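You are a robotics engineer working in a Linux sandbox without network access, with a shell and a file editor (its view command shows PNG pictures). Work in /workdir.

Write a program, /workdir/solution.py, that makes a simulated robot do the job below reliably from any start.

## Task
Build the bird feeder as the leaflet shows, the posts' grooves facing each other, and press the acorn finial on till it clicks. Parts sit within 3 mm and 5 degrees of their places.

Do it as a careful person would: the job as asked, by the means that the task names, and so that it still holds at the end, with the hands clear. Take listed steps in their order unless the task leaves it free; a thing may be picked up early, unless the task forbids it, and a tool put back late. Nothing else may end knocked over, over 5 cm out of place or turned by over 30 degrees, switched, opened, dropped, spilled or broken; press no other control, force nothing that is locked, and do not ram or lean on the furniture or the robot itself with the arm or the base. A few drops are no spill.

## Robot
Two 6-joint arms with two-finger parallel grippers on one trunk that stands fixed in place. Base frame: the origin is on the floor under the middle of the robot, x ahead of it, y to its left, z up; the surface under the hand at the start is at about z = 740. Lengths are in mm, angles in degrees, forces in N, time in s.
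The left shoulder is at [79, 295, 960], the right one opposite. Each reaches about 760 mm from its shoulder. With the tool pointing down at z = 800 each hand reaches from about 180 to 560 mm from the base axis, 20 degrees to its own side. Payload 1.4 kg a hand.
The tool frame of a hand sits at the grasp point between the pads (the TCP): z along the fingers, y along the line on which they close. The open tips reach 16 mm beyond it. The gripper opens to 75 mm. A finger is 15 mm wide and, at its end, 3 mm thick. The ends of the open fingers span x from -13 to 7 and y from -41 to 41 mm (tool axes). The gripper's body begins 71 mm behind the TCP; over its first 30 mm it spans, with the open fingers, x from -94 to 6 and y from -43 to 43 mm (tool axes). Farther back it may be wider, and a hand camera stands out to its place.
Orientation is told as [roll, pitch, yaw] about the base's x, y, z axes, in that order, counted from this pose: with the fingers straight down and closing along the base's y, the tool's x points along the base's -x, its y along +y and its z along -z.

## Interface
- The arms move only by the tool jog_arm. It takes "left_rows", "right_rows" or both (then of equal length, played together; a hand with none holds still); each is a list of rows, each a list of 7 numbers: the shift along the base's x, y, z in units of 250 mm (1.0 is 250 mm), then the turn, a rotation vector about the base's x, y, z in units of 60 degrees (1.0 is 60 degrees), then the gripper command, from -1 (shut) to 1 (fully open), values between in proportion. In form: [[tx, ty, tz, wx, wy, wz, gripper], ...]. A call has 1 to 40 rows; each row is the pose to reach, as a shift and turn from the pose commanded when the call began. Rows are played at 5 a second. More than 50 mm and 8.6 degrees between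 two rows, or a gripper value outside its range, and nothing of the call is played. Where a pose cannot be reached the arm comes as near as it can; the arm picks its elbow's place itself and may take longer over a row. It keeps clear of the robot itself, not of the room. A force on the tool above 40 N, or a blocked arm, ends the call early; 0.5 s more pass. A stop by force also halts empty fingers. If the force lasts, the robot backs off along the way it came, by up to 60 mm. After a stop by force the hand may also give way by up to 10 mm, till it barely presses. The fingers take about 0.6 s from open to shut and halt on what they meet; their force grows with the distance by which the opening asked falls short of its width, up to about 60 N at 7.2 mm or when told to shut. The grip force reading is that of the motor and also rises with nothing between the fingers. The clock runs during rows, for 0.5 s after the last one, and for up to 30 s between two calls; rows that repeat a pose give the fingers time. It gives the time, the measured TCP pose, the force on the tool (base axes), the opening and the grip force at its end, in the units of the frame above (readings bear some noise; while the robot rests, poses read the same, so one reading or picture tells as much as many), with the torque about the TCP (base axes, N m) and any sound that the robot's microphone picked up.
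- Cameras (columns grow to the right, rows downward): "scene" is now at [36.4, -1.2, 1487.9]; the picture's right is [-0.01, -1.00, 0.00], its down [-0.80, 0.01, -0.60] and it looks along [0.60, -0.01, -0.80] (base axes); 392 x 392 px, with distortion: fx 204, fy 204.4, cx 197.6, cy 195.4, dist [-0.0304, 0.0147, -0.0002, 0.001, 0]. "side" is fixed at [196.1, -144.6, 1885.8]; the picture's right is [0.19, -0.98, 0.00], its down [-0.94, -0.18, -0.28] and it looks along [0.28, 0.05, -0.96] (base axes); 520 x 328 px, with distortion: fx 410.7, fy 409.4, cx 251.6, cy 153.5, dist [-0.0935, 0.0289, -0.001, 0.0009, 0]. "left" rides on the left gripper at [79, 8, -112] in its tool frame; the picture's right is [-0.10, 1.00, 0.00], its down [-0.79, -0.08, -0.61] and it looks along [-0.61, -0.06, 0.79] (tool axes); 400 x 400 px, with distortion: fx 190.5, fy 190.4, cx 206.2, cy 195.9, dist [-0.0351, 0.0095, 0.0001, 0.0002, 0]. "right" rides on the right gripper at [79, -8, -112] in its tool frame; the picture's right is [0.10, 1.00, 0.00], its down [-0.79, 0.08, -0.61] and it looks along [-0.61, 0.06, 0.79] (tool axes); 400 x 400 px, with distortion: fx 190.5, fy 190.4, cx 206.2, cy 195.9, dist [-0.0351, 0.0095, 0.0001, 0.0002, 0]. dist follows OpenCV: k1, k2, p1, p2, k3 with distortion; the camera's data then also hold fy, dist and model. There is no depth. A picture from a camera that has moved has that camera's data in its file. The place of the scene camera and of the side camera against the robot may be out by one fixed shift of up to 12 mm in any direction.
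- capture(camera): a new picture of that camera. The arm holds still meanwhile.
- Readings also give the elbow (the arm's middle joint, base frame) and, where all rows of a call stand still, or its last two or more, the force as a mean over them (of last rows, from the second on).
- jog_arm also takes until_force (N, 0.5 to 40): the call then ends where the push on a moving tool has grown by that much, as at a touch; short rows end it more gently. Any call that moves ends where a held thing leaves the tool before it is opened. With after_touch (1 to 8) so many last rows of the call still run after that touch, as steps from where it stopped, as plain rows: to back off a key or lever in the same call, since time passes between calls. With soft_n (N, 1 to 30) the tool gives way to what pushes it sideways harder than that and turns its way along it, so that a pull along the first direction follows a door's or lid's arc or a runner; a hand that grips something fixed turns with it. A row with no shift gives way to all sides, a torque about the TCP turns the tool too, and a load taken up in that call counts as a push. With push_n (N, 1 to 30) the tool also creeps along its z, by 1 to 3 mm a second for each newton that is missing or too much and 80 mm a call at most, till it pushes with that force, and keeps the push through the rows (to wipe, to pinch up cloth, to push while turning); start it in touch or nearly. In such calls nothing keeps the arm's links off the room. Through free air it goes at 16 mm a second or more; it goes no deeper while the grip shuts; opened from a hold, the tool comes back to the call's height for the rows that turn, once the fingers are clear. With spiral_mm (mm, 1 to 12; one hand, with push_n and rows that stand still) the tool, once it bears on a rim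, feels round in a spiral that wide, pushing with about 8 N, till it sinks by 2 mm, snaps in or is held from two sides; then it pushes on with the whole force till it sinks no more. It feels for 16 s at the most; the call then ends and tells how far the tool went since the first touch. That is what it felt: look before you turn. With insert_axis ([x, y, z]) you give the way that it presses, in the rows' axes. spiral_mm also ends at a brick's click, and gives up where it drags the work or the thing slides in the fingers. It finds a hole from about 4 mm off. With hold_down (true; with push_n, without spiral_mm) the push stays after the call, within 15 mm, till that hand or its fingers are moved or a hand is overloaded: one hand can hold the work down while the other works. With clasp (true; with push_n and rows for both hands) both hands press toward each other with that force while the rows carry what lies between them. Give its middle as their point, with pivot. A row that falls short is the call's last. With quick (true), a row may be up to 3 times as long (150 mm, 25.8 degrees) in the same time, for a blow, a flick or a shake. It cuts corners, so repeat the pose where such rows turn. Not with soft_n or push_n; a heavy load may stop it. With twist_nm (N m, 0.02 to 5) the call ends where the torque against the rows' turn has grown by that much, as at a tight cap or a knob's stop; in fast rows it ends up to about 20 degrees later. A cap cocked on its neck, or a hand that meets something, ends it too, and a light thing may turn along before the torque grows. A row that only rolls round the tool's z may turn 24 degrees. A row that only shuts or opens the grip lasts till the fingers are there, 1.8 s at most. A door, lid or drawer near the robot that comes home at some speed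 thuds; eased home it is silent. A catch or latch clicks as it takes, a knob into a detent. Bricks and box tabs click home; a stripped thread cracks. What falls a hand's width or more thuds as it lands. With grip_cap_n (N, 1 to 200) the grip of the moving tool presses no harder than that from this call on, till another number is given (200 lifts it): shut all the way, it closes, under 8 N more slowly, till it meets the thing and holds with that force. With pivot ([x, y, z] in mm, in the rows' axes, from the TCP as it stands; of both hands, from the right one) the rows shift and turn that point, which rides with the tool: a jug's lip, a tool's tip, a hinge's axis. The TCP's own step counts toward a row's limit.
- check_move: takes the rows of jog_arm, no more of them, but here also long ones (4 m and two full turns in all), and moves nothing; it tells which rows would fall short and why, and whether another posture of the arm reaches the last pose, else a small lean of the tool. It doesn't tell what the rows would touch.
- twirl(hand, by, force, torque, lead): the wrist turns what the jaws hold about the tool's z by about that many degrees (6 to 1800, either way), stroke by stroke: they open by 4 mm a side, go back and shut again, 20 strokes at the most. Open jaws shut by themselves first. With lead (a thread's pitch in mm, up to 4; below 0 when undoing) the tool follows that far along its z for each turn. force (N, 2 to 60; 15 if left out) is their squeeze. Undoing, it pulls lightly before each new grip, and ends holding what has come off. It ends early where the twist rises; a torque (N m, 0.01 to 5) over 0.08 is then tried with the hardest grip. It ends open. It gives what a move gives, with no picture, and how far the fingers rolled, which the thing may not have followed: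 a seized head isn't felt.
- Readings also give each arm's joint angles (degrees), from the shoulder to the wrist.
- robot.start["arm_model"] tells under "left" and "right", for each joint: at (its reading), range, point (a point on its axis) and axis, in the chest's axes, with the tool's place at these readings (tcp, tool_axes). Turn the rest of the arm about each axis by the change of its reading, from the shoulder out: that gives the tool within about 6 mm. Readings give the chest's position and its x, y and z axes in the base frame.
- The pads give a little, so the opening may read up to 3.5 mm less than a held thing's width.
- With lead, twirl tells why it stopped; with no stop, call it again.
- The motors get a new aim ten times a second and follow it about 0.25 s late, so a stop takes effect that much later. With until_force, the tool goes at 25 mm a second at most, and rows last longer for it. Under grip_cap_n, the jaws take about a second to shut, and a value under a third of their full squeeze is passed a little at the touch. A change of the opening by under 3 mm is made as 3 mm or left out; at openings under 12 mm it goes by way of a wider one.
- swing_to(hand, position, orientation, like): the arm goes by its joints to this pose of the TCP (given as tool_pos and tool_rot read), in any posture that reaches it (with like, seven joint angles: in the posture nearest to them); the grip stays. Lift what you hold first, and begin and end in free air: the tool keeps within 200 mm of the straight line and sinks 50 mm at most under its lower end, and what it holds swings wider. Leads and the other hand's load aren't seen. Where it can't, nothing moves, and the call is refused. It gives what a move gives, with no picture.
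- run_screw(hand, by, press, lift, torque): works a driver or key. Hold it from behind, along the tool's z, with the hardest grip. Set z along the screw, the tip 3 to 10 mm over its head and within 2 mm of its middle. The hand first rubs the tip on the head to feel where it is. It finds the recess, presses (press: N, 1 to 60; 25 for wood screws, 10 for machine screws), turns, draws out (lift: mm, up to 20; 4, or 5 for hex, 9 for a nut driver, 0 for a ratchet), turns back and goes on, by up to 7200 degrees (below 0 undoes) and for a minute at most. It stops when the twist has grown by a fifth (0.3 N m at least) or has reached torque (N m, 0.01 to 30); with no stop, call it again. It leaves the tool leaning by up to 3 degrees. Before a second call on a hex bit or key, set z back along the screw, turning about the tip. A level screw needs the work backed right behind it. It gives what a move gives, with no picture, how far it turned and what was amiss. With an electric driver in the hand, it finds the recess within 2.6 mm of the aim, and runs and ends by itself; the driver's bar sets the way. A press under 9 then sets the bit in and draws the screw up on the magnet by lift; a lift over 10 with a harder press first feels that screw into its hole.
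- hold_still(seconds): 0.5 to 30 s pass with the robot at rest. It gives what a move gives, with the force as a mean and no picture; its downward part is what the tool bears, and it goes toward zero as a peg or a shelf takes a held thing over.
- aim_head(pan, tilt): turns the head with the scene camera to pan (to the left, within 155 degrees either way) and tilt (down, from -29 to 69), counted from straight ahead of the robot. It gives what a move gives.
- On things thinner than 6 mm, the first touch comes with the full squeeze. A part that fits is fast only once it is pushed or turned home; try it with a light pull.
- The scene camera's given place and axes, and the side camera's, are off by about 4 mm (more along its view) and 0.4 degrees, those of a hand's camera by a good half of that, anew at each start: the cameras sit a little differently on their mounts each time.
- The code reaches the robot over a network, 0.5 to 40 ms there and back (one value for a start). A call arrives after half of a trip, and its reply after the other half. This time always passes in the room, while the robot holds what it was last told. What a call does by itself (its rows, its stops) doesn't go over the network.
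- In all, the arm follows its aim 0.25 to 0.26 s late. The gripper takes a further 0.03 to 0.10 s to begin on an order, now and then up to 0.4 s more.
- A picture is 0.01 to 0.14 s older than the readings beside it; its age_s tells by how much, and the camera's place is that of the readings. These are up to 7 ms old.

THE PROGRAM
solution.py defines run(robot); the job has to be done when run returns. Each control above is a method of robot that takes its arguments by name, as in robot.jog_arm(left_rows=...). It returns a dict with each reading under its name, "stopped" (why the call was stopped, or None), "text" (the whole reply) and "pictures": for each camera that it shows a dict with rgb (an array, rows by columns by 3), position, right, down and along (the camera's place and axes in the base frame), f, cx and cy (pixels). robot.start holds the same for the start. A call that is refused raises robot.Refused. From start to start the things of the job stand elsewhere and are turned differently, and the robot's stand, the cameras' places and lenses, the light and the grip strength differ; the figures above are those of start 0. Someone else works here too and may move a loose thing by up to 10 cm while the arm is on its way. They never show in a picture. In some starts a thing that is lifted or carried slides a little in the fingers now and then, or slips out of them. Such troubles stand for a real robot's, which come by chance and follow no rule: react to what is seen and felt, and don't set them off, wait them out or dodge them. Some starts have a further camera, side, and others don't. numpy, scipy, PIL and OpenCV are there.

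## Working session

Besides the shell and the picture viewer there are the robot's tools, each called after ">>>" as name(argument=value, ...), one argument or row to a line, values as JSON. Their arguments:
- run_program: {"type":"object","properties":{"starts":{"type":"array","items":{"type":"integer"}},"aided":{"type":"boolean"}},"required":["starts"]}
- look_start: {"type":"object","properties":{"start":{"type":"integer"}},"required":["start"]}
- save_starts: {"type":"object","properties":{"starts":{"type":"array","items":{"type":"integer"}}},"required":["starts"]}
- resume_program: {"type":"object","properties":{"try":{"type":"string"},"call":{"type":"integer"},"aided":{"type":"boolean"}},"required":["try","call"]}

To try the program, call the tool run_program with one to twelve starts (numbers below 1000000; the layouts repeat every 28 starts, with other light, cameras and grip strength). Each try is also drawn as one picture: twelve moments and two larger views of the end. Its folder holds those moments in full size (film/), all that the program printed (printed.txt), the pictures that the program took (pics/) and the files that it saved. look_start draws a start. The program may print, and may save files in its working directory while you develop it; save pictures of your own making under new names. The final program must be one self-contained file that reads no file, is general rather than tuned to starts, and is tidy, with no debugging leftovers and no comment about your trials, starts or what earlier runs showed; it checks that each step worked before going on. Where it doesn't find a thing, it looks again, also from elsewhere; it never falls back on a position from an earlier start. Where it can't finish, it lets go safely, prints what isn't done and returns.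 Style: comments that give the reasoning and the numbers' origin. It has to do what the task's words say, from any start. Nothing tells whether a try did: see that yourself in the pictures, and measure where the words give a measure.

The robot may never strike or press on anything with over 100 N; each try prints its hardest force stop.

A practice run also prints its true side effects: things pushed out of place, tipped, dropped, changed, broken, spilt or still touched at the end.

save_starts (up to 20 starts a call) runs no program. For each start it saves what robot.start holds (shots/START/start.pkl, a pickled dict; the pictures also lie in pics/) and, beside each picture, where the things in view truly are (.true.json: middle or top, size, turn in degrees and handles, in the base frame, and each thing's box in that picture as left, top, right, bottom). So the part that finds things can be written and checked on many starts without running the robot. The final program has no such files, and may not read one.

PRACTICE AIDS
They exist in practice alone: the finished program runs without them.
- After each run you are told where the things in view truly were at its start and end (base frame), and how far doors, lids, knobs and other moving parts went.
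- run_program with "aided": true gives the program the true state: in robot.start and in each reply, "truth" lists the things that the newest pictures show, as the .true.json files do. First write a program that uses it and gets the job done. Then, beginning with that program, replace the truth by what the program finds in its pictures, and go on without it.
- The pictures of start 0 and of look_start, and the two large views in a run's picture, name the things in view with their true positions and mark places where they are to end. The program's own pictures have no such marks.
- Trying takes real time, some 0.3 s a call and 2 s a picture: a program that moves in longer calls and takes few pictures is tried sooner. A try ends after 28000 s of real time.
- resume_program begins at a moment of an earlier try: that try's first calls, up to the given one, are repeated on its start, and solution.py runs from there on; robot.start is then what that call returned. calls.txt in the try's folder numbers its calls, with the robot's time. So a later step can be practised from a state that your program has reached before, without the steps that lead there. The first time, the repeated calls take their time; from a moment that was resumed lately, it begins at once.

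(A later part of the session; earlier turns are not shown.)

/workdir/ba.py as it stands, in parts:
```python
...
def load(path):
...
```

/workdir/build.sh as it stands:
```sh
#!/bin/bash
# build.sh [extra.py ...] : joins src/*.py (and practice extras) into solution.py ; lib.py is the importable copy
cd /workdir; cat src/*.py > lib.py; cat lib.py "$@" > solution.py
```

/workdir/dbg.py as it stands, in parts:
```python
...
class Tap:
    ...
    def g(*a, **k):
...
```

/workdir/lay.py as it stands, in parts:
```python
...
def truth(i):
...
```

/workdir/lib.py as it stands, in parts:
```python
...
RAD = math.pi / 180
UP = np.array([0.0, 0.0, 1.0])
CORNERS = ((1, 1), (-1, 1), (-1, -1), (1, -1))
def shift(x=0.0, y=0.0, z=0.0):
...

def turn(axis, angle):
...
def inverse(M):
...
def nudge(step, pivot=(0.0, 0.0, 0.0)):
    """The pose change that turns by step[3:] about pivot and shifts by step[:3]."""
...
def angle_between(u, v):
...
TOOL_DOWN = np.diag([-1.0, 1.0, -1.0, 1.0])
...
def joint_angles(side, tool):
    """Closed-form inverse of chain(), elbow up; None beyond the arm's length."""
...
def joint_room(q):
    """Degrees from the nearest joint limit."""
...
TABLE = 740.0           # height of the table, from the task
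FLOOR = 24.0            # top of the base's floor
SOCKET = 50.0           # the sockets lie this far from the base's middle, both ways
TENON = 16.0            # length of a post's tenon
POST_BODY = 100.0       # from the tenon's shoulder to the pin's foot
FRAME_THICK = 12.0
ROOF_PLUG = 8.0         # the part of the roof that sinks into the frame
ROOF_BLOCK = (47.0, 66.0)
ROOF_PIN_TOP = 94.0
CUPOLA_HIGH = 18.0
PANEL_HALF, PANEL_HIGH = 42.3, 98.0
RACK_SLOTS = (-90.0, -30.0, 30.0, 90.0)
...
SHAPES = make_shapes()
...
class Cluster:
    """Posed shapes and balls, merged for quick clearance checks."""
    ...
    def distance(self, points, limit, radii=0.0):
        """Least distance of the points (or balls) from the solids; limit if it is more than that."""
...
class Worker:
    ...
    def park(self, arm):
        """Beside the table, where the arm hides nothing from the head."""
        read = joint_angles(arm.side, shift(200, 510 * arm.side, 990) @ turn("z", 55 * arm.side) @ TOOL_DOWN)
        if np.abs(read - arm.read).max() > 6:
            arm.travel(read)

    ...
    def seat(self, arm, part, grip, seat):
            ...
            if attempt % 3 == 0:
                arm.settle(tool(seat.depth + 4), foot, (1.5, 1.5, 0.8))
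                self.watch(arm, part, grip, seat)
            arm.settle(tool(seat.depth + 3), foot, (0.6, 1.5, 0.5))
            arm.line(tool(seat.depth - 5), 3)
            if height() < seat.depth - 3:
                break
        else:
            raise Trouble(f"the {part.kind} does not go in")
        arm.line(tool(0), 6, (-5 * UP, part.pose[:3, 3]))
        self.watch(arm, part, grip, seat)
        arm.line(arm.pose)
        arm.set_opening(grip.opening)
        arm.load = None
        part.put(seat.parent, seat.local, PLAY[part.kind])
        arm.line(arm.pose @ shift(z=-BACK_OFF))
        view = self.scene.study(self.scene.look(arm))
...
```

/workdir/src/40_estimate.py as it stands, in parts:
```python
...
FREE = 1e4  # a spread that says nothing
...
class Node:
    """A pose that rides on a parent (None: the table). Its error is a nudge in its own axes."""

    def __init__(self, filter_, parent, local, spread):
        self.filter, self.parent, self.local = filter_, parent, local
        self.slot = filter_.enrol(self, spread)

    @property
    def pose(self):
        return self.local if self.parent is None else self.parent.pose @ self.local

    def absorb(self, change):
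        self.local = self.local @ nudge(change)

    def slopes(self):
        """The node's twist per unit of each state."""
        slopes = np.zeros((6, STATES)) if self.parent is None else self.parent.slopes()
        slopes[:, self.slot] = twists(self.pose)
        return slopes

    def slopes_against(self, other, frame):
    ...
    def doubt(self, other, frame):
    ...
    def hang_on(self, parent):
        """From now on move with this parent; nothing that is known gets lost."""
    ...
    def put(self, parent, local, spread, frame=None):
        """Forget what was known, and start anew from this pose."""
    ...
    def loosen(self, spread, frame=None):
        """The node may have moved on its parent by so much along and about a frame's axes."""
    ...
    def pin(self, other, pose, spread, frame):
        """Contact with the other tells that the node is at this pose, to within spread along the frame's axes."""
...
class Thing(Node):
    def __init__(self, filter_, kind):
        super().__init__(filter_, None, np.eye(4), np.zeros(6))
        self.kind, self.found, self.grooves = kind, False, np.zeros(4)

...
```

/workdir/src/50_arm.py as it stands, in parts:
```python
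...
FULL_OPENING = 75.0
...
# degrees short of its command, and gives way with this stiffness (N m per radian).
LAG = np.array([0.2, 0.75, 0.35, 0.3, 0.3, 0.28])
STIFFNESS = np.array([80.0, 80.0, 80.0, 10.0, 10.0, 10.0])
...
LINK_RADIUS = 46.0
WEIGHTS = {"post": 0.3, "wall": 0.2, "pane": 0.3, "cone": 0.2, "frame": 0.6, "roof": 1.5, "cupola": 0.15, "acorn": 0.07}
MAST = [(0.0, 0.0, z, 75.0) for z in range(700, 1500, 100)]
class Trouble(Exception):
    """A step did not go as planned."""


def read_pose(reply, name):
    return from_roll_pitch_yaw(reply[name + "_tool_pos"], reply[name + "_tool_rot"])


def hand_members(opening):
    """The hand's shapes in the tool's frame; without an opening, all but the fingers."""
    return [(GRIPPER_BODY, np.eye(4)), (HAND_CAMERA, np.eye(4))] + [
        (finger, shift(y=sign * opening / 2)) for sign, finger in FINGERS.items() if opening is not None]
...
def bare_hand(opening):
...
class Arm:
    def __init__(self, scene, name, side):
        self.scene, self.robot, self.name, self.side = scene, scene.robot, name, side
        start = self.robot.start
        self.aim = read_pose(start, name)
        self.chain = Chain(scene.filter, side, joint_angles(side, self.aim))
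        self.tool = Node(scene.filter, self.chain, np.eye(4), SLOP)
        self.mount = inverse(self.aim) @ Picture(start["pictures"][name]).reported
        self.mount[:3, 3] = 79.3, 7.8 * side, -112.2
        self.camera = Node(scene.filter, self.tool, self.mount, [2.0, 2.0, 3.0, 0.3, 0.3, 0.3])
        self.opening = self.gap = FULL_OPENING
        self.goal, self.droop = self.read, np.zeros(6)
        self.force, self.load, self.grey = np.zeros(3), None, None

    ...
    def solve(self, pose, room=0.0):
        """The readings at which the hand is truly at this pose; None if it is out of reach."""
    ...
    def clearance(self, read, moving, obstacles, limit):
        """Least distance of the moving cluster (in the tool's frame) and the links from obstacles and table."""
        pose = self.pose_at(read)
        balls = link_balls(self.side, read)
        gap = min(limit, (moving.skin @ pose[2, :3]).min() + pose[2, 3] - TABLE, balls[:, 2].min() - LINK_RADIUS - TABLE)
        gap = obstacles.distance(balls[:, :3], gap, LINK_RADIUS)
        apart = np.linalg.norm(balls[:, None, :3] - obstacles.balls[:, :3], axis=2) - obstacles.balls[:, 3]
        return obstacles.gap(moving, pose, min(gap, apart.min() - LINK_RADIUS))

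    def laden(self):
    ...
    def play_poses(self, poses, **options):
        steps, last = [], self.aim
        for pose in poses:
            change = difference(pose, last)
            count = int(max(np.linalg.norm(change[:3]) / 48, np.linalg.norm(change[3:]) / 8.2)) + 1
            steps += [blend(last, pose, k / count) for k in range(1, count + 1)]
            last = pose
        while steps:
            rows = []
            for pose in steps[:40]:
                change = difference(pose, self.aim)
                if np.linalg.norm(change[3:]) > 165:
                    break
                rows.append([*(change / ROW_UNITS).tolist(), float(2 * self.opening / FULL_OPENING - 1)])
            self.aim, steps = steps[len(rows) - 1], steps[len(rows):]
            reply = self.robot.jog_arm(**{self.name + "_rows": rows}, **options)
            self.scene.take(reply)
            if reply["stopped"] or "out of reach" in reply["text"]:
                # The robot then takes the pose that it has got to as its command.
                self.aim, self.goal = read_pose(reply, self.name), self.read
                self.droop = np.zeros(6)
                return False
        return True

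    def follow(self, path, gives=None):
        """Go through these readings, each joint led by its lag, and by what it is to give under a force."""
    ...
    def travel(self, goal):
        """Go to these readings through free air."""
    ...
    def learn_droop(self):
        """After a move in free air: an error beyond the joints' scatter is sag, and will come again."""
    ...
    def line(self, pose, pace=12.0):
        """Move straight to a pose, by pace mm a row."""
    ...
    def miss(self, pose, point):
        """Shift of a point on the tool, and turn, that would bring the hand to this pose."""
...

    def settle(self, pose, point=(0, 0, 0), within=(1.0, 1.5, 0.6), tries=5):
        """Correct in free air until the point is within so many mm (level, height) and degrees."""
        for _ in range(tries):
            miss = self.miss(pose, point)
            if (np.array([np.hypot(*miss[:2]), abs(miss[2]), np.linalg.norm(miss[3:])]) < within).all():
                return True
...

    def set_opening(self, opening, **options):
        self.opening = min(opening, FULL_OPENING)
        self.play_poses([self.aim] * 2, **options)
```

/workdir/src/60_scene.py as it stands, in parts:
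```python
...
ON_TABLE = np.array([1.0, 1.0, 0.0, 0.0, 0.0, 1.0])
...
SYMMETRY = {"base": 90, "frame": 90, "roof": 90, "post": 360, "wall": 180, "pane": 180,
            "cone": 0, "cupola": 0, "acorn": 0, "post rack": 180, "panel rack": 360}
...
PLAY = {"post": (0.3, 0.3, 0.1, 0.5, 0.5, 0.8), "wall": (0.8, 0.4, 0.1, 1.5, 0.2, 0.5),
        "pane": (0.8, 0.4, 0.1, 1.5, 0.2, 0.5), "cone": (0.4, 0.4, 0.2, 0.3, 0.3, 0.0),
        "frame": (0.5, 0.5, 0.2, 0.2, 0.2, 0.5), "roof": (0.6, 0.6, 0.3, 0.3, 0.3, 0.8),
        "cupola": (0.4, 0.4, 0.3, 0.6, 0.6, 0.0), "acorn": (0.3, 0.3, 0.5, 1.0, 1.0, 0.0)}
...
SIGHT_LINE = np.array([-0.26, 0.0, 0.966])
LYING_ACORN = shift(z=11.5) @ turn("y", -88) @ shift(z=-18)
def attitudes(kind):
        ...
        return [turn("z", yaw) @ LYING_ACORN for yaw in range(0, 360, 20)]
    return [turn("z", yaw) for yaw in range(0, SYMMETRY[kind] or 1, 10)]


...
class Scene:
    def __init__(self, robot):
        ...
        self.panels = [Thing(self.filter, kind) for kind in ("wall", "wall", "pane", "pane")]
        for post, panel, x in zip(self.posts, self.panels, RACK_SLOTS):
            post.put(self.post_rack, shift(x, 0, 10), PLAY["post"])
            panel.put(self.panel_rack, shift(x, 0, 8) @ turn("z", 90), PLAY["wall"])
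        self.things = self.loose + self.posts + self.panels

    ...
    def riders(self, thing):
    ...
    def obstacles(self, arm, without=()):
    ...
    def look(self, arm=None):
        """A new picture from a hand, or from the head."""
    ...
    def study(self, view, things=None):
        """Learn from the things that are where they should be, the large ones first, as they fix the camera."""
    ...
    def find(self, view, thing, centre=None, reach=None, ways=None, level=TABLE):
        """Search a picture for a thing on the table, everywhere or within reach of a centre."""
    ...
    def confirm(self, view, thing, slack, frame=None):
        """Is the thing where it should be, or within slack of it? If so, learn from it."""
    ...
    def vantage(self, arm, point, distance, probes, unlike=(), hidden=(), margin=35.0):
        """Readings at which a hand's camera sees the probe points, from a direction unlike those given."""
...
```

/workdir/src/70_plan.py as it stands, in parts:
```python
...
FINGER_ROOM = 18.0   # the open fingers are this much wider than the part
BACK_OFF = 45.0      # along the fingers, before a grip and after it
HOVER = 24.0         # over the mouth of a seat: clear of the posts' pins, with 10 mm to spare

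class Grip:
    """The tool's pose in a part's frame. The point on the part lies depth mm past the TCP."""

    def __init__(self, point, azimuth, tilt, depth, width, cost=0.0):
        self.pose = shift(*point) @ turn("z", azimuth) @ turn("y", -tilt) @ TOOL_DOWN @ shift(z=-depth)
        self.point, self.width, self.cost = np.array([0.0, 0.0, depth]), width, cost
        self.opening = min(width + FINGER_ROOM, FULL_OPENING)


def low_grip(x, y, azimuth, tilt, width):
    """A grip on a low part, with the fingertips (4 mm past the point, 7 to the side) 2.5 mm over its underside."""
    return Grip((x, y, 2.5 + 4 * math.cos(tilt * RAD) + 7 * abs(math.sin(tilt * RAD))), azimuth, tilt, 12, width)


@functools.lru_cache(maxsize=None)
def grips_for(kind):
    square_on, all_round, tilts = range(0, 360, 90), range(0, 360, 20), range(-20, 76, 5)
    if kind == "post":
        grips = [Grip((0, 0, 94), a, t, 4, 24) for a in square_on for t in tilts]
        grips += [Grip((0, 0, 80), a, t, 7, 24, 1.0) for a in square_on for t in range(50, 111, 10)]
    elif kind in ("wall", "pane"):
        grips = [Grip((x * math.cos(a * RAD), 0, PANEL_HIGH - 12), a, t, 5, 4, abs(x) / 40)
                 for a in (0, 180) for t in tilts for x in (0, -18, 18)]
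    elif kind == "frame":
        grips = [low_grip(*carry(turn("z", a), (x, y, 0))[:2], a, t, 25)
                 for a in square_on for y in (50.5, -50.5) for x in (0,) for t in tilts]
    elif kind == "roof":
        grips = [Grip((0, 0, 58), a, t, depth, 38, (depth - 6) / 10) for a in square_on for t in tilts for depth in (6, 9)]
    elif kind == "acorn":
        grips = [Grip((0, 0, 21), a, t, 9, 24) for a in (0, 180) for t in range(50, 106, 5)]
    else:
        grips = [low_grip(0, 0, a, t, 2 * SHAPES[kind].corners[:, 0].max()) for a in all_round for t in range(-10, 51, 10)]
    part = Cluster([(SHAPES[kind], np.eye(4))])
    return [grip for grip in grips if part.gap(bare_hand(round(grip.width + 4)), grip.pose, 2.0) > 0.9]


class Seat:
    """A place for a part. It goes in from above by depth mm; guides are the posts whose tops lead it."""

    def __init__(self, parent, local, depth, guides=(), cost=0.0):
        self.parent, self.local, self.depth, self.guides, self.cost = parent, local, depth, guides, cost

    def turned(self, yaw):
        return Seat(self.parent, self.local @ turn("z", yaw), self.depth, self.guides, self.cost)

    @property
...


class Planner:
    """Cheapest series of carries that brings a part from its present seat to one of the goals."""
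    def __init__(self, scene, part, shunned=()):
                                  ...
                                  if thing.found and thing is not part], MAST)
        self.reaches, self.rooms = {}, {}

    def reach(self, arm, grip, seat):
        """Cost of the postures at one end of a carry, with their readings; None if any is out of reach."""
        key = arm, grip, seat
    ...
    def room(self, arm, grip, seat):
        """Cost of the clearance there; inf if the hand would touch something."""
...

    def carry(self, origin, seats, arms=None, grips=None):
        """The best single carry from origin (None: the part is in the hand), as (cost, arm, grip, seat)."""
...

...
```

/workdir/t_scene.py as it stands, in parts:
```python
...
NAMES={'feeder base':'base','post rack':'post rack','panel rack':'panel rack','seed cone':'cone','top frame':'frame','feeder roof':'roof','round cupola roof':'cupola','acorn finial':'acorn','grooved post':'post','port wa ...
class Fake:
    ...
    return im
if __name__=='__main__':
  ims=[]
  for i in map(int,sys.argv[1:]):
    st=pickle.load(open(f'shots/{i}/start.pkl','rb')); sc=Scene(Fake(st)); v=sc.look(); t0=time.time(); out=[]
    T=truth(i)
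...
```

View /workdir/v/a.png

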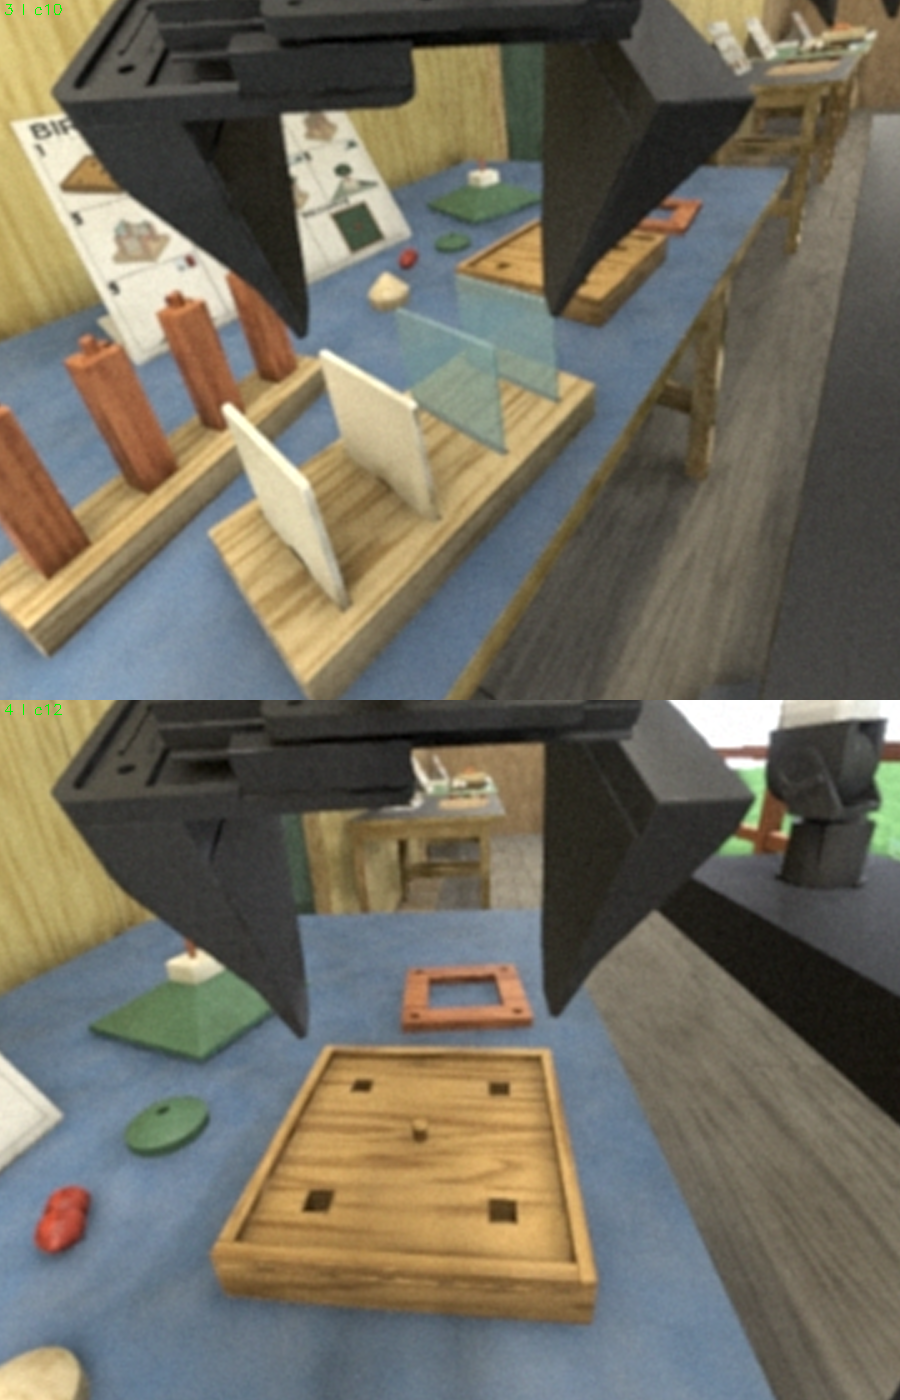

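```bash
cd /workdir && python3 - <<'E'
p='src/50_arm.py'; s=open(p).read()
s=s.replace("LAG = np.array([0.2, 0.75, 0.35, 0.3, 0.3, 0.28])","LAG = np.array([0.18, 0.72, 0.45, 0.31, 0.28, 0.24])")
s=s.replace('"post": 0.3, "wall"','"post": 0.4, "wall"')
s=s.replace("""        gap = obstacles.distance(balls[:, :3], gap, LINK_RADIUS)
""","""        gap = obstacles.distance(balls[:, :3], gap, LINK_RADIUS)
        shoulder = np.vstack([[(65, 300 * self.side, z) for z in (860, 910, 960)], balls[:3, :3]])
        gap = moving.distance(carry(inverse(pose), shoulder), gap, LINK_RADIUS)
""")
s=s.replace("self.force, self.load, self.grey = np.zeros(3), None, None","self.force, self.load, self.grip, self.grey = np.zeros(3), None, None, None")
s=s.replace('''    """A step did not go as planned."""
''','''    """A step did not go as planned."""


class Missing(Trouble):
    """A thing is not where it should be."""

    def __init__(self, thing):
        super().__init__(f"the {thing.kind} is not where it was")
        self.thing = thing
''')
s=s.replace("""                self.droop = np.zeros(6)
                return False
        return True
""","""                self.droop, steps = np.zeros(6), None
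            if self.load and self.opening == 0 and self.gap < self.grip.width / 2 - 1:
                raise Missing(self.load)
        return steps is not None
""")
a=s.index("    def settle(self"); b=s.index("    def set_opening")
s=s[:a]+'''    def settle(self, pose, point, within):
        """Move to a pose in free air, and again until the point is within so many mm of its place."""
        for _ in range(4):
            if not self.line(pose):
                raise Trouble(f"the {self.name} hand met something")
            self.learn_droop()
            if np.linalg.norm(self.miss(pose, point)[:3]) < within:
                break

'''+s[b:]
s=s.replace("""    def set_opening(self, opening, **options):
        self.opening = min(opening, FULL_OPENING)
        self.play_poses([self.aim] * 2, **options)""","""    def set_opening(self, opening):
        \"\"\"Move the fingers, with the arm at ease where it is.\"\"\"
        self.opening = min(opening, FULL_OPENING)
        self.follow([self.read] * 4)""")
open(p,'w').write(s)

p='src/40_estimate.py'; s=open(p).read()
s=s.replace("self.kind, self.found, self.grooves = kind, False, np.zeros(4)","self.kind, self.found, self.fitted, self.seat, self.grooves = kind, False, False, None, np.zeros(4)")
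s=s.replace('''    @property
    def shape(self):''','''    @property
    def root(self):
        return self.parent.root if isinstance(self.parent, Thing) else self

    @property
    def shape(self):''')
open(p,'w').write(s)

p='src/60_scene.py'; s=open(p).read()
s=s.replace("""    return [turn("z", yaw) for yaw in range(0, SYMMETRY[kind] or 1, 10)]""","""    return [turn("z", -yaw) for yaw in range(0, SYMMETRY[kind] or 1, 10)]""")
s=s.replace("""        for post, panel, x in zip(self.posts, self.panels, RACK_SLOTS):
            post.put(self.post_rack, shift(x, 0, 10), PLAY["post"])
            panel.put(self.panel_rack, shift(x, 0, 8) @ turn("z", 90), PLAY["wall"])
""","""        self.post_holes = [Seat(self.post_rack, shift(x, 0, 10), TENON) for x in RACK_SLOTS]
        self.panel_slots = [Seat(self.panel_rack, shift(x, 0, 8) @ turn("z", 90), 20.0) for x in RACK_SLOTS]
        for part, seat in zip(self.posts + self.panels, self.post_holes + self.panel_slots):
            part.seat = seat
            part.put(seat.parent, seat.local, PLAY[part.kind])
""")
open(p,'w').write(s)

p='src/70_plan.py'; s=open(p).read()
a=s.index("class Grip:"); b=s.index("class Seat:")
s=s[:a]+'''class Grip:
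    """The tool's pose in a part's frame. The pads bear on a point that lies depth mm past the TCP."""

    def __init__(self, pose, depth, width, cost=0.0):
        self.pose, self.point, self.width, self.cost = pose, np.array([0.0, 0.0, depth]), width, cost
        self.opening = min(width + FINGER_ROOM, FULL_OPENING)


def grip_at(point, azimuth, tilt, depth, width, cost=0.0):
    return Grip(shift(*point) @ turn("z", azimuth) @ turn("y", -tilt) @ TOOL_DOWN @ shift(z=-depth), depth, width, cost)


def low_grip(x, y, azimuth, tilt, width):
    """A grip on a low part, with the fingertips (4 mm past the point, 7 to the side) 2.5 mm over its underside."""
    return grip_at((x, y, 2.5 + 4 * math.cos(tilt * RAD) + 7 * abs(math.sin(tilt * RAD))), azimuth, tilt, 12, width)


@functools.lru_cache(maxsize=None)
def grips_for(kind):
    square_on, all_round, tilts = range(0, 360, 90), range(0, 360, 20), range(-20, 76, 5)
    if kind == "post":
        grips = [grip_at((0, 0, 94), a, t, 4, 24) for a in square_on for t in tilts]
        grips += [grip_at((0, 0, 80), a, t, 7, 24, 1.0) for a in square_on for t in range(50, 111, 10)]
    elif kind in ("wall", "pane"):
        grips = [grip_at((x * math.cos(a * RAD), 0, PANEL_HIGH - 12), a, t, 5, 4, abs(x) / 40)
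                 for a in (0, 180) for t in tilts for x in (0, -18, 18)]
    elif kind == "frame":
        grips = [low_grip(*carry(turn("z", a), (0, y, 0))[:2], a, t, 25)
                 for a in square_on for y in (50.5, -50.5) for t in tilts]
    elif kind == "roof":
        grips = [grip_at((0, 0, 58), a, t, depth, 38, (depth - 6) / 10)
                 for a in square_on for t in tilts for depth in (6, 9)]
    elif kind == "acorn":
        grips = [grip_at((0, 0, 21), a, t, 9, 24) for a in (0, 180) for t in range(40, 121, 5)]
    else:
        grips = [low_grip(0, 0, a, t, 2 * SHAPES[kind].corners[:, 0].max()) for a in all_round for t in range(-10, 51, 10)]
    part = Cluster([(SHAPES[kind], np.eye(4))])
    return [grip for grip in grips if part.gap(bare_hand(round(grip.width + 4)), grip.pose, 2.0) > 0.9]


'''+s[b:]
s=s.replace('''    def turned(self, yaw):
        return Seat(self.parent, self.local @ turn("z", yaw), self.depth, self.guides, self.cost)
''','''    def turns(self, step):
        return [Seat(self.parent, self.local @ turn("z", yaw), self.depth, self.guides, self.cost)
                for yaw in range(0, 360, step)]
''')
a=s.index("    def carry(self")
s=s[:a]+'''    def carry(self, origin, seats):
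        """The best single carry from origin (None: the part is in a hand), as (cost, arm, grip, seat)."""
        choices = []
        for arm, grip in itertools.product(self.scene.arms, grips_for(self.part.kind)) if origin else self.held:
            start = self.reach(arm, grip, origin) if origin else (0.0,)
            for seat in seats if start else ():
                end = self.reach(arm, grip, seat)
                if end:
                    cost = start[0] + end[0] + grip.cost + seat.cost + 1.5 * self.shunned.count((arm, grip))
                    choices.append((cost, arm, grip, seat))
        best = math.inf, None, None, None
        for cost, arm, grip, seat in sorted(choices, key=lambda choice: choice[0]):
            if cost > best[0]:
                break
            cost += self.room(arm, grip, origin) if origin else 0.0
            if cost < best[0]:
                cost += self.room(arm, grip, seat)
                if cost < best[0]:
                    best = cost, arm, grip, seat
        return best

    def journey(self, goals, stops=(), penalty=4.0):
        """Cost and list of carries, with up to two stops on the way; each stop costs the penalty."""
        part = self.part
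        origin = None if self.held else Seat(None, part.pose, part.seat.depth if part.seat else 0.0)
        direct = self.carry(origin, goals)
        best = direct[0], [direct]
        if best[0] < penalty + 2:
            return best
        firsts = [leg for leg in (self.carry(origin, [stop]) for stop in stops) if leg[1]]
        for first in sorted(firsts, key=lambda leg: leg[0]):
            if first[0] + penalty + 1 < best[0]:
                last = self.carry(first[3], goals)
                if first[0] + penalty + last[0] < best[0]:
                    best = first[0] + penalty + last[0], [first, last]
        if best[0] == math.inf:
            lasts = [(stop, leg) for stop, leg in ((stop, self.carry(stop, goals)) for stop in stops) if leg[1]]
            for first, (stop, last) in itertools.product(firsts, lasts):
                if first[0] + last[0] + 2 * penalty < best[0]:
                    middle = self.carry(first[3], [stop])
                    if first[0] + middle[0] + last[0] + 2 * penalty < best[0]:
                        best = first[0] + middle[0] + last[0] + 2 * penalty, [first, middle, last]
        return best
'''
s=s.replace("""        self.reaches, self.rooms = {}, {}
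""","""        self.reaches, self.rooms = {}, {}
        self.held = [(arm, Grip(inverse(part.local), arm.grip.point[2], arm.grip.width))
                     for arm in scene.arms if arm.load is part]
""")
open(p,'w').write(s)
E
cat > t_plan.py <<'E'
from t_scene import *
def truth_scene(i):
    st=pickle.load(open(f'shots/{i}/start.pkl','rb')); job=Job(Fake(st)); sc=job.scene; v=sc.look(); T=truth(i)
    sc.find(v,sc.leaflet,(850,0),200)
    if not sc.leaflet.found: sc.leaflet.put(None,shift(880,0,740),np.zeros(6)); sc.leaflet.found=True
    for th in sc.loose[1:]:
        tr=[t for t in T if NAMES[t['name']]==th.kind]
        if tr:
            t=tr[0]; c=t['centre']
            th.put(None,shift(c[0],c[1],740)@turn('z',t['yaw'])@(LYING_ACORN if th.kind=='acorn' else np.eye(4)),np.zeros(6))
        else:
            if not sc.find(v,th): print('no rack')
    for t in sc.things[1:]: t.found=True
    return job
def show(legs): return '+'.join('%s%d'%(a.name[0],angle_between(g.pose[:3,2],-UP)) if a else '-' for c,a,g,s in legs)
def one(i):
    job=truth_scene(i); sc=job.scene; t0=time.time(); out=[]
    for _ in range(12):
        part,goals=job.next_part()
        c,legs=Planner(sc,part).journey(goals,job.stops(part))
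        out.append('%s %.0f %s'%(part.kind[:2],c,show(legs)))
        seat=legs[-1][3] or goals[0]; part.put(seat.parent,seat.local,np.zeros(6)); part.seat=seat; part.fitted=True
    part,goals=job.next_part(); c,legs=Planner(sc,part).journey(goals,job.stops(part)); out.append('%s %.0f %s'%(part.kind[:2],c,show(legs)))
    return '%d %.0fs %s'%(i,time.time()-t0,' | '.join(out))
if __name__=='__main__':
    import multiprocessing as mp
    for r in mp.Pool().imap(one,[int(a) for a in sys.argv[1:]] or range(28)): print(r,flush=True)
E
cat > src/80_skills.py <<'E'


# ---------------------------------------------------------------------------
# Leading a held part into its seat.
#
# The joints stick and slip, so a part lands about 1.3 mm from its aim, and
# the seats leave it 0.5 to 1.5 mm. But the wrist is soft (some 0.15 N per
# mm), so it is safe to aim a few mm through a wall and let that guide the
# part; and the readings tell to 0.5 mm whether it has sunk in.
# ---------------------------------------------------------------------------

NO_FORCE = np.zeros(3)
SUNK = 3.5   # mm under the mouth: more than a part that stands on the rim can seem to be


class Fitting:
    def __init__(self, arm, seat):
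        self.arm, self.part, self.seat = arm, arm.load, seat

    def tool(self, height, aside=(0, 0), lean=(0, 0), corner=(0, 0)):
        """The hand's pose with a corner of the part's foot so high over the mouth, leaning about that corner."""
        leaning = nudge(np.array([0, 0, 0, -lean[1], lean[0], 0.0]), (*corner, 0))
        return self.seat.pose @ shift(*aside, self.seat.depth + height) @ leaning @ inverse(self.part.local)

    def height(self, corner=(0, 0)):
        return carry(inverse(self.seat.pose) @ self.part.pose, (*corner, 0))[2] - self.seat.depth

    def stroke(self, legs, corner=(0, 0)):
        """Legs are (pose, force in the seat's axes, rows). Tells whether the corner ended in the seat."""
        axes = self.seat.pose[:3, :3]
        if not self.arm.stroke([(pose, axes @ force, rows) for pose, force, rows in legs],
                               carry(self.part.local, (*corner, 0))):
            raise Trouble(f"the {self.part.kind} met something")
        return self.height(corner) < -SUNK

    def ease(self, pose):
        """How well the arm can take this pose: the higher the better, under 0 not at all."""
        arm = self.arm
        read = arm.solve(pose)
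        if read is None:
            return -1.0
        gap = arm.clearance(read, bare_hand(None), arm.scene.obstacles(arm), 25.0)
        return min(joint_room(read), gap - 4, 15.0)

    def choose(self, ways, poses):
        """One of the ways whose poses the arm takes with ease; by chance, so that a retry differs."""
        eases = np.array([min(map(self.ease, poses(np.array(way)))) for way in ways])
        return np.array(ways[(eases * self.arm.scene.rng.uniform(0.6, 1, len(ways))).argmax()])

    def peck(self, aside):
        """Straight down onto a pin, whose chamfer centres the part."""
        return self.stroke([(self.tool(5, aside), NO_FORCE, 4), (self.tool(-8, aside), NO_FORCE, 5)])

    def corner_first(self, aside, half, lean):
        """Dip one corner of a square plug well inside the hole, slide it into the hole's corner, and stand it up."""
        def poses(way):
            return [self.tool(height, aside + way * inward, way * angle, way * half) for height, inward, angle in
                    ((6, -3, lean), (-3, -3, lean), (-3.5, 2.5, lean), (-5, 2, 0), (-8, 1, 0))]

        way = self.choose(CORNERS, lambda way: poses(way)[:3])
        push = np.array([*(0.5 * way), -0.3])
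        self.stroke(zip(poses(way), (NO_FORCE, NO_FORCE, push, push, -0.5 * UP), (5, 4, 5, 6, 3)), way * half)
        return self.height(-way * half) < -SUNK

    def end_first(self, aside):
        """Dip one end of a panel into its groove, then let the other end down into its own."""
        def pose(end, height, lean, outward, across=0.0):
            return self.tool(height, (end[0] * outward, aside[1] + across), end * lean, end * PANEL_HALF)

        end = self.choose(((1, 0), (-1, 0)), lambda end: [pose(end, 6, 8, -2), pose(end, -9, 8, 1)])
        corner = end * PANEL_HALF
        if not self.stroke([(pose(end, 5, 8, -1.5), NO_FORCE, 5), (pose(end, -7, 8, -1.5), NO_FORCE, 4)], corner):
            return False
        for across in (0, 0, 0.8, -0.8, 1.5, -1.5):
            if self.stroke([(pose(end, -8, 9, 1, across), NO_FORCE, 3), (pose(end, -11, 3, 1, across), NO_FORCE, 4)], -corner):
                return True
        return False

    def enter(self, aside):
        if self.part.kind == "post":
            return self.corner_first(aside, 7, 6)
        if self.part.kind == "roof":
            return self.corner_first(aside, 37, 2.5)
        return self.end_first(aside) if self.part.kind in ("wall", "pane") else self.peck(aside)

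    def lower(self):
        """Down to the bottom of the seat, with a light push; tells whether the part got there."""
        home = self.tool(-self.seat.depth)
        rows = int((self.height() + self.seat.depth) / 7) + 2
        self.stroke([(home, NO_FORCE, rows), (home, -1.5 * UP, 2)])
        for way in CORNERS:
            if self.height() + self.seat.depth < 1.8:
                return True
            self.stroke([(self.tool(-self.seat.depth, way), -4 * UP, 3), (home, -4 * UP, 2)])
        return False


# ---------------------------------------------------------------------------
# Skills: look at things, pick a part up, seat it.
# ---------------------------------------------------------------------------

SLIDE = (2.5, 0.2, 2.5, 0.4, 4.0, 0.4)   # how a part may have slid between the pads, in the tool's axes


class Worker:
    def __init__(self, robot):
        self.robot, self.scene = robot, Scene(robot)

    def other(self, arm):
        return self.scene.arms[arm is self.scene.left]

    def park(self, arm):
        """Beside the table, where the arm hides nothing from the head."""
        read = joint_angles(arm.side, shift(200, 510 * arm.side, 990) @ turn("z", 55 * arm.side) @ TOOL_DOWN)
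        if np.abs(read - arm.read).max() > 6:
            arm.travel(read)

    def survey(self):
        scene = self.scene
        for arm in scene.arms:
            self.park(arm)
        view = scene.look()
        for thing in scene.loose:
            scene.find(view, thing)
        # Large things first and from high up: the hands are not yet where they seem to be.
        for arm, things in ((scene.right, (scene.frame, scene.base)), (scene.left, (scene.panel_rack, scene.base))):
            for thing in things:
                self.inspect(arm, thing, 330, margin=60)
            self.park(arm)

    def inspect(self, arm, thing, distance=220, unlike=(), margin=35.0):
        scene = self.scene
        group = [thing, *scene.riders(thing)]
        read = scene.vantage(arm, thing.middle, distance, carry(thing.pose, thing.shape.corners), unlike, group, margin)
        if read is None:
            return None
        arm.travel(read)
        return scene.study(scene.look(arm))

    def relocate(self, thing):
        """Find a thing that has been moved."""
        scene = self.scene
        for arm in scene.arms:
            if arm.pose[2, 3] < TABLE + 200:
                for up in (110, 70, 40):
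                    if arm.solve(shift(z=up) @ arm.pose) is not None:
                        arm.line(shift(z=up) @ arm.pose, 25)
                        break
            self.park(arm)
        view = scene.study(scene.look(), [other for other in scene.loose if other is not thing and other.parent is None])
        if not scene.find(view, thing, thing.middle, 140):
            raise Trouble(f"the {thing.kind} is not to be found")

    def expect(self, view, thing):
        """The thing has to be in its place, give or take what a touch does to it."""
        scene = self.scene
        root = thing.root
        scene.confirm(view, root, ON_TABLE * 5, shift(*root.middle))
        if not scene.confirm(view, thing, ON_TABLE * 3, shift(*thing.middle)):
            raise Missing(root)

    def pick(self, arm, part, grip):
        scene = self.scene
        self.park(self.other(arm))
        arm.opening = grip.opening
        if part.kind == "acorn" and not part.seat:
            view = self.inspect(arm, part, 150)
            if view and not scene.find(view, part, part.middle, 20):
                raise Missing(part)
        elif np.linalg.norm(part.doubt(arm.tool, shift(*part.middle))[:3]) > 3:
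            self.inspect(arm, part)

        def hand(back):
            return part.pose @ grip.pose @ shift(z=-back)

        read = arm.solve(hand(BACK_OFF))
        if read is None:
            raise Trouble(f"the {part.kind} is out of reach")
        arm.travel(read)
        for back, within in ((18, 3.0), (0, 2.2)):
            self.expect(scene.study(scene.look(arm)), part)
            arm.settle(hand(back), grip.point, within)
        arm.set_opening(0)
        if abs(arm.gap + 1.5 - grip.width) > 3.5:
            arm.set_opening(grip.opening)
            arm.line(arm.pose @ shift(z=-BACK_OFF))
            raise Missing(part.root)
        pads, depth = arm.pose @ shift(*grip.point), part.seat.depth if part.seat else 0.0
        arm.load, arm.grip, part.seat = part, grip, None
        # The pads centre the part and square it up; along them it stays where it was.
        part.hang_on(arm.tool)
        part.loosen((0.4, 2.0, 0.4, 2.0, 0.7, 2.0), pads)
        part.pin(arm.tool, arm.pose @ inverse(grip.pose), (FREE, 0.3, FREE, 0.6, FREE, 0.6), pads)
        arm.line(shift(z=depth + HOVER) @ arm.pose, 8)

    def watch(self, arm, seat, eyes=None):
        """Look at the held part and at its seat. Tells whether the part was seen."""
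        scene = self.scene
        view = scene.study(scene.look(eyes or arm))
        seen = scene.confirm(view, arm.load, SLIDE, arm.pose @ shift(*arm.grip.point))
        if seat.parent and not scene.confirm(view, seat.parent.root, ON_TABLE * 5, shift(*seat.parent.root.middle)):
            raise Missing(seat.parent.root)
        return seen

    def second_look(self, arm, seat):
        """Let the other hand look at part and seat from the side."""
        scene, other, part = self.scene, self.other(arm), arm.load
        probes = np.vstack([carry(part.pose, part.shape.corners), carry(seat.pose, part.shape.corners)])
        read = scene.vantage(other, part.pose[:3, 3], 240, probes, [arm.pose[:3, :3] @ SIGHT_LINE], [part], 45)
        if read is not None:
            other.travel(read)
            self.watch(arm, seat, other)

    def seat(self, arm, seat):
        scene, part, fitting = self.scene, arm.load, Fitting(arm, seat)
        read = arm.solve(fitting.tool(HOVER))
        if read is None:
            raise Trouble(f"the {part.kind}'s place is out of reach")
        arm.travel(read)
        for attempt in range(16 if seat.depth else 0):
            if attempt % 4 == 0:
                if attempt:
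                    arm.line(fitting.tool(HOVER))
                seen = self.watch(arm, seat)
                if attempt or not seen or part.doubt(seat.parent, part.pose)[:3].max() > 1.2:
                    self.second_look(arm, seat)
                arm.settle(fitting.tool(14), part.local[:3, 3], 3.5)
                self.watch(arm, seat)
            if fitting.enter(scene.rng.normal(0, min(attempt // 2, 3) * 0.4, 2)):
                break
        else:
            if seat.depth:
                arm.line(fitting.tool(HOVER))
                raise Trouble(f"the {part.kind} does not go in")
        home = fitting.lower()
        self.release(arm, seat, home)

    def release(self, arm, seat, home):
        scene, part = self.scene, arm.load
        arm.load, part.seat = None, seat
        arm.set_opening(arm.grip.opening)
        if seat.parent:
            part.put(seat.parent, seat.local, PLAY[part.kind])
        else:
            part.put(None, seat.local, ON_TABLE * 3, shift(*carry(seat.local, part.shape.centre)))
        arm.line(arm.pose @ shift(z=-BACK_OFF))
        scene.confirm(scene.study(scene.look(arm)), part, (2, 2, 5, 3, 3, 3))
E
cat > src/90_job.py <<'E'


# ---------------------------------------------------------------------------
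# The job, in the leaflet's order.
# ---------------------------------------------------------------------------

class Job(Worker):
    def __init__(self, robot):
        super().__init__(robot)
        base = self.scene.base
        # In each socket the post's two grooves face the neighbouring sockets.
        self.sockets = [Seat(base, shift(i * SOCKET, j * SOCKET, FLOOR - TENON) @ turn("z", 180 + 90 * k), TENON)
                        for k, (i, j) in enumerate(CORNERS)]
        self.shunned = []

    def free(self, seats, part):
        """The seats that no other part stands in."""
        taken = [thing.pose[:3, 3] for thing in self.scene.things if thing.seat and thing is not part]
        return [seat for seat in seats if all(np.linalg.norm(seat.pose[:3, 3] - at) > 10 for at in taken)]

    def sides(self):
        posts = [min(self.scene.posts, key=lambda post: np.linalg.norm(post.pose[:3, 3] - socket.pose[:3, 3]))
                 for socket in self.sockets]
        return [Seat(self.scene.base, turn("z", 90 * k) @ shift(0, SOCKET, FLOOR), POST_BODY, (posts[k], posts[(k + 1) % 4]))
                for k in range(4)]

    def stops(self, part):
        """Places where the part can be put down to be taken anew."""
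        scene = self.scene
        if part.kind == "post":
            return [way for seat in self.free(self.sockets + scene.post_holes, part) for way in seat.turns(90)]
        if part.kind in ("wall", "pane"):
            return [way for seat in self.free(self.sides() + scene.panel_slots, part) for way in seat.turns(180)]
        others = Cluster([(thing.shape, thing.pose) for thing in scene.things if thing.found and thing is not part])
        spots = [(x, y) for x in range(300, 561, 40) for y in range(-400, 401, 40)]
        needed = part.shape.radius + 35
        spots = [spot for spot in spots if others.distance(np.array([(*spot, TABLE + 10)]), needed) >= needed]
        chosen = []
        for spot in sorted(spots, key=lambda spot: math.hypot(spot[0] - 400, spot[1] / 2)):
            if len(chosen) < 4 and all(math.dist(spot, other) > 110 for other in chosen):
                chosen.append(spot)
        step = 30 if part.kind == "acorn" else 45 if SYMMETRY[part.kind] else 60
        lying = LYING_ACORN if part.kind == "acorn" else np.eye(4)
        return [Seat(None, shift(*spot, TABLE) @ turn("z", yaw) @ lying, 0.0) for spot in chosen for yaw in range(0, 360, step)]

    def cost(self, part, goals):
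        return Planner(self.scene, part, self.shunned).journey(goals, self.stops(part))[0]

    def next_part(self):
        """The part that is to go on next, and the ways in which it may sit."""
        scene, base = self.scene, self.scene.base
        if not scene.cone.fitted:
            return scene.cone, Seat(base, shift(z=FLOOR), 12.0).turns(20)
        posts = [post for post in scene.posts if not post.fitted]
        if posts:
            # The far sockets first, while no other post is in the hand's way.
            sockets = sorted(self.free(self.sockets, None), key=lambda seat: -math.dist(seat.pose[:2, 3], (60, 200)))
            posts.sort(key=lambda post: math.dist(post.middle[:2], (60, 150)))
            choices = [(post, [socket]) for socket in sockets for post in posts]
            return next((choice for choice in choices if self.cost(*choice) < math.inf), choices[0])
        panels = [panel for panel in scene.panels if not panel.fitted]
        if panels:
            sides = self.sides()
            free = self.free(sides, None)
            panels = [panel for panel in panels if panel.kind == panels[0].kind]
            if len(free) == 3:
                free = [side for k, side in enumerate(sides) if sides[k - 2] not in free]
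            costs = {(panel, side): self.cost(panel, side.turns(180)) for panel in panels for side in free}
            # The hardest side first, while the others can still serve as stops.
            side = max(free, key=lambda side: min(costs[panel, side] for panel in panels))
            return min(panels, key=lambda panel: costs[panel, side]), side.turns(180)
        top = FLOOR + POST_BODY
        if not scene.frame.fitted:
            return scene.frame, Seat(base, shift(z=top), 11.0, scene.posts).turns(90)
        if not scene.roof.fitted:
            return scene.roof, Seat(scene.frame, shift(z=FRAME_THICK - ROOF_PLUG), ROOF_PLUG).turns(90)
        if not scene.cupola.fitted:
            return scene.cupola, Seat(scene.roof, shift(z=ROOF_BLOCK[1]), ROOF_PIN_TOP - ROOF_BLOCK[1]).turns(20)
        high = ROOF_BLOCK[1] + CUPOLA_HIGH
        return scene.acorn, Seat(scene.roof, shift(z=high), ROOF_PIN_TOP - high).turns(15)

    def fit(self, part, goals):
        """Bring a part to one of its goals, by way of stops if need be, starting over where a step fails."""
        troubles = 0
        while not part.fitted:
            try:
                cost, legs = Planner(self.scene, part, self.shunned).journey(goals, self.stops(part))
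                if cost == math.inf:
                    raise Trouble(f"no hand can bring the {part.kind} to its place")
                _, arm, grip, seat = legs[0]
                if arm.load is not part:
                    self.shunned.append((arm, grip))
                    self.pick(arm, part, grip)
                    self.shunned.pop()
                self.seat(arm, seat)
                part.fitted = seat in goals
            except Trouble as trouble:
                troubles += 1
                if troubles > 3:
                    raise
                self.recover(trouble)

    def recover(self, trouble):
        if isinstance(trouble, Missing):
            if any(arm.load is trouble.thing for arm in self.scene.arms):
                raise Trouble("dropped")
            self.relocate(trouble.thing)

    def build(self):
        if not self.scene.base.found:
            self.survey()
        while not self.scene.acorn.fitted:
            self.fit(*self.next_part())
E
./build.sh; nproc; time python3 t_plan.py
```

```text
2
0 5s co 1 r19 | po 7 l39+r19 | po 2 l39 | po 6 l34+r19 | po 1 l34 | wa 9 l29+r50 | wa 2 l29 | pa 1 r29 | pa 1 l29 | fr 1 r19 | ro 2 r45 | cu 1 r29 | ac inf -
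1 3s co 1 l19 | po 6 l19+r14 | po 1 l19 | po 1 l19 | po 1 l14 | wa 3 l39 | wa 1 l25 | pa 2 r34 | pa 1 l25 | fr 1 r9 | ro 2 r39 | cu 2 r39 | ac inf -
2 3s co 1 r9 | po 2 l4 | po 1 l14 | po 1 l14 | po 1 l9 | wa 5 l45 | wa 1 l4 | pa 2 l14 | pa 1 l14 | fr 1 r9 | ro 1 r19 | cu 1 r19 | ac 4 l70
3 6s co 1 r19 | po 6 l19+r29 | po 7 l25+l34 | po 6 l29+r19 | po 1 l29 | wa inf - | wa 2 l34 | pa 2 r39 | pa 2 l34 | fr 1 r19 | ro 1 r29 | cu 1 r29 | ac 3 r80
4 3s co 1 r29 | po 6 l25+r19 | po 1 l29 | po 4 l59 | po 2 l39 | wa 3 l45 | wa 1 l25 | pa 2 r29 | pa 1 l25 | fr 1 r14 | ro 3 r50 | cu 2 r39 | ac inf -
5 2s co 1 r9 | po 6 l34+r14 | po 6 l34+r0 | po 1 l29 | po 1 l29 | wa 5 l50 | wa 1 l19 | pa 1 l25 | pa 1 l25 | fr 1 r14 | ro 1 r25 | cu 2 r39 | ac 3 r75
6 3s co 1 r9 | po 6 l34+r9 | po 1 l29 | po 6 l29+r9 | po 1 l25 | wa 2 l29 | wa 1 l19 | pa 1 l25 | pa 1 l19 | fr 1 r9 | ro 1 r19 | cu 1 r19 | ac 3 r75
7 3s co 1 r0 | po 6 l19+r19 | po 1 l25 | po 1 l25 | po 1 l19 | wa 4 l45 | wa 1 l25 | pa 2 r29 | pa 1 l25 | fr 1 r14 | ro 1 r25 | cu 1 r29 | ac 3 l75
8 4s co 1 r19 | po 6 l25+r29 | po 1 l34 | po 6 l29+r14 | po 1 l29 | wa 7 l34+r29 | wa 2 l34 | pa 4 l54 | pa 2 l34 | fr 1 r19 | ro 4 r65 | cu 1 r29 | ac 5 r95
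9 4s co 1 r29 | po 6 l19+r14 | po 1 l25 | po 3 l45 | po 2 l34 | wa 2 l34 | wa 1 l19 | pa 2 r29 | pa 1 l25 | fr 1 r9 | ro 1 r19 | cu 2 r39 | ac inf -
10 2s co 1 r19 | po 1 l14 | po 1 l14 | po 2 l0 | po 1 l14 | wa 2 l9 | wa 1 l4 | pa 1 l19 | pa 1 l14 | fr 1 r9 | ro 1 r19 | cu 1 r29 | ac 4 r75
11 3s co 1 r19 | po 6 l19+l14 | po 1 l19 | po 3 l25 | po 1 l19 | wa 2 l25 | wa 1 l14 | pa 1 l19 | pa 1 l19 | fr 1 r19 | ro 2 r34 | cu 1 r39 | ac 8 r115+r59
12 2s co 1 r9 | po 6 l29+r14 | po 1 l29 | po 6 l29+l14 | po 1 l29 | wa 3 l45 | wa 1 l25 | pa 1 l29 | pa 1 l25 | fr 1 r14 | ro 1 r25 | cu 1 r39 | ac 2 r75
13 2s co 1 r19 | po 2 l14 | po 1 l14 | po 1 l4 | po 1 l14 | wa 2 l29 | wa 1 l14 | pa 1 l25 | pa 1 l19 | fr 1 r14 | ro 2 r29 | cu 1 l19 | ac 3 l75
14 5s co 4 l50 | po 6 l19+r25 | po 6 l19+l29 | po 2 l19 | po 1 l19 | wa 8 l29+r45 | wa 3 l34 | pa 2 r29 | pa 1 l29 | fr 1 r14 | ro 2 r29 | cu 2 l39 | ac inf -
15 10s co 1 r39 | po 8 l25+l54 | po 12 l19+l25+r34 | po 1 l34 | po 3 l39 | wa inf - | wa inf - | pa 4 l54 | pa 2 l39 | fr 2 r39 | ro 2 r45 | cu 3 l49 | ac inf -
16 2s co 1 l39 | po 7 l29+r34 | po 1 l29 | po 6 l29+l25 | po 1 l29 | wa 3 l45 | wa 1 l29 | pa 2 l39 | pa 1 l25 | fr 1 r25 | ro 2 r34 | cu 1 l29 | ac 3 r80
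17 3s co 1 r29 | po 6 l19+r25 | po 2 l29 | po 1 l19 | po 1 l19 | wa 5 l54 | wa 1 l29 | pa 2 r29 | pa 1 l25 | fr 1 r19 | ro 1 r29 | cu 2 r39 | ac 9 r119+r65
18 4s co 1 r9 | po 6 l29+r19 | po 6 l29+r0 | po 1 l25 | po 1 l25 | wa 7 l29+r29 | wa 2 l29 | pa 2 l34 | pa 1 l25 | fr 1 r14 | ro 1 r25 | cu 1 r29 | ac 2 r65
19 3s co 1 l19 | po 6 l19+r14 | po 1 l25 | po 6 l19+r9 | po 1 l29 | wa 3 l45 | wa 1 l19 | pa 1 l29 | pa 1 l19 | fr 1 r9 | ro 1 r19 | cu 1 r29 | ac inf -
20 6s co 1 r9 | po 6 l19+r19 | po 1 l25 | po 2 l29 | po 1 l19 | wa 9 l25+l50 | wa 2 l25 | pa 1 l29 | pa 2 r39 | fr 1 r19 | ro 2 r34 | cu 1 r29 | ac inf -
21 4s co 1 r9 | po 6 l19+r19 | po 5 r65 | po 2 l25 | po 1 l19 | wa 8 l29+r34 | wa 3 l34 | pa 1 r29 | pa 1 l29 | fr 1 r14 | ro 1 r25 | cu 1 l39 | ac 2 r59
22 6s co 1 r19 | po 7 l34+r34 | po 3 r54 | po 6 l29+r25 | po 1 l29 | wa inf - | wa 5 l54 | pa 3 l45 | pa 7 l14+r39 | fr 1 r25 | ro 2 r39 | cu 2 r39 | ac 2 r59
23 4s co 1 r19 | po 6 l19+r14 | po 3 l29 | po 1 l19 | po 1 l19 | wa 2 l34 | wa 1 l14 | pa 1 l25 | pa 1 l19 | fr 1 r9 | ro 1 r19 | cu 2 l19 | ac inf -
24 3s co 1 r29 | po 3 r34 | po 6 l19+r4 | po 1 l29 | po 1 l25 | wa 4 r50 | wa 4 l45 | pa 3 l45 | pa 2 l34 | fr 1 r14 | ro 1 r34 | cu 2 r19 | ac 2 r59
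25 3s co 1 l19 | po 7 l0+l29 | po 1 l25 | po 2 l9 | po 1 l19 | wa 4 l50 | wa 1 l25 | pa 1 l29 | pa 1 l19 | fr 1 r29 | ro 3 r45 | cu 1 l29 | ac 3 l75
26 5s co 1 r19 | po 3 l34 | po 4 l34 | po 1 l19 | po 1 l14 | wa 8 l25+l34 | wa 2 l25 | pa 1 r25 | pa 2 r34 | fr 1 r14 | ro 1 r25 | cu 1 l29 | ac inf -
27 8s co 1 r9 | po 9 l50+r19 | po 8 l45+r0 | po 7 l50+r25 | po inf - | wa 5 l54 | wa 2 l34 | pa 2 r39 | pa 3 r45 | fr 1 r14 | ro 2 r29 | cu 2 r39 | ac inf -
real	1m7.806s
user	2m9.495s
sys	0m0.270s
```

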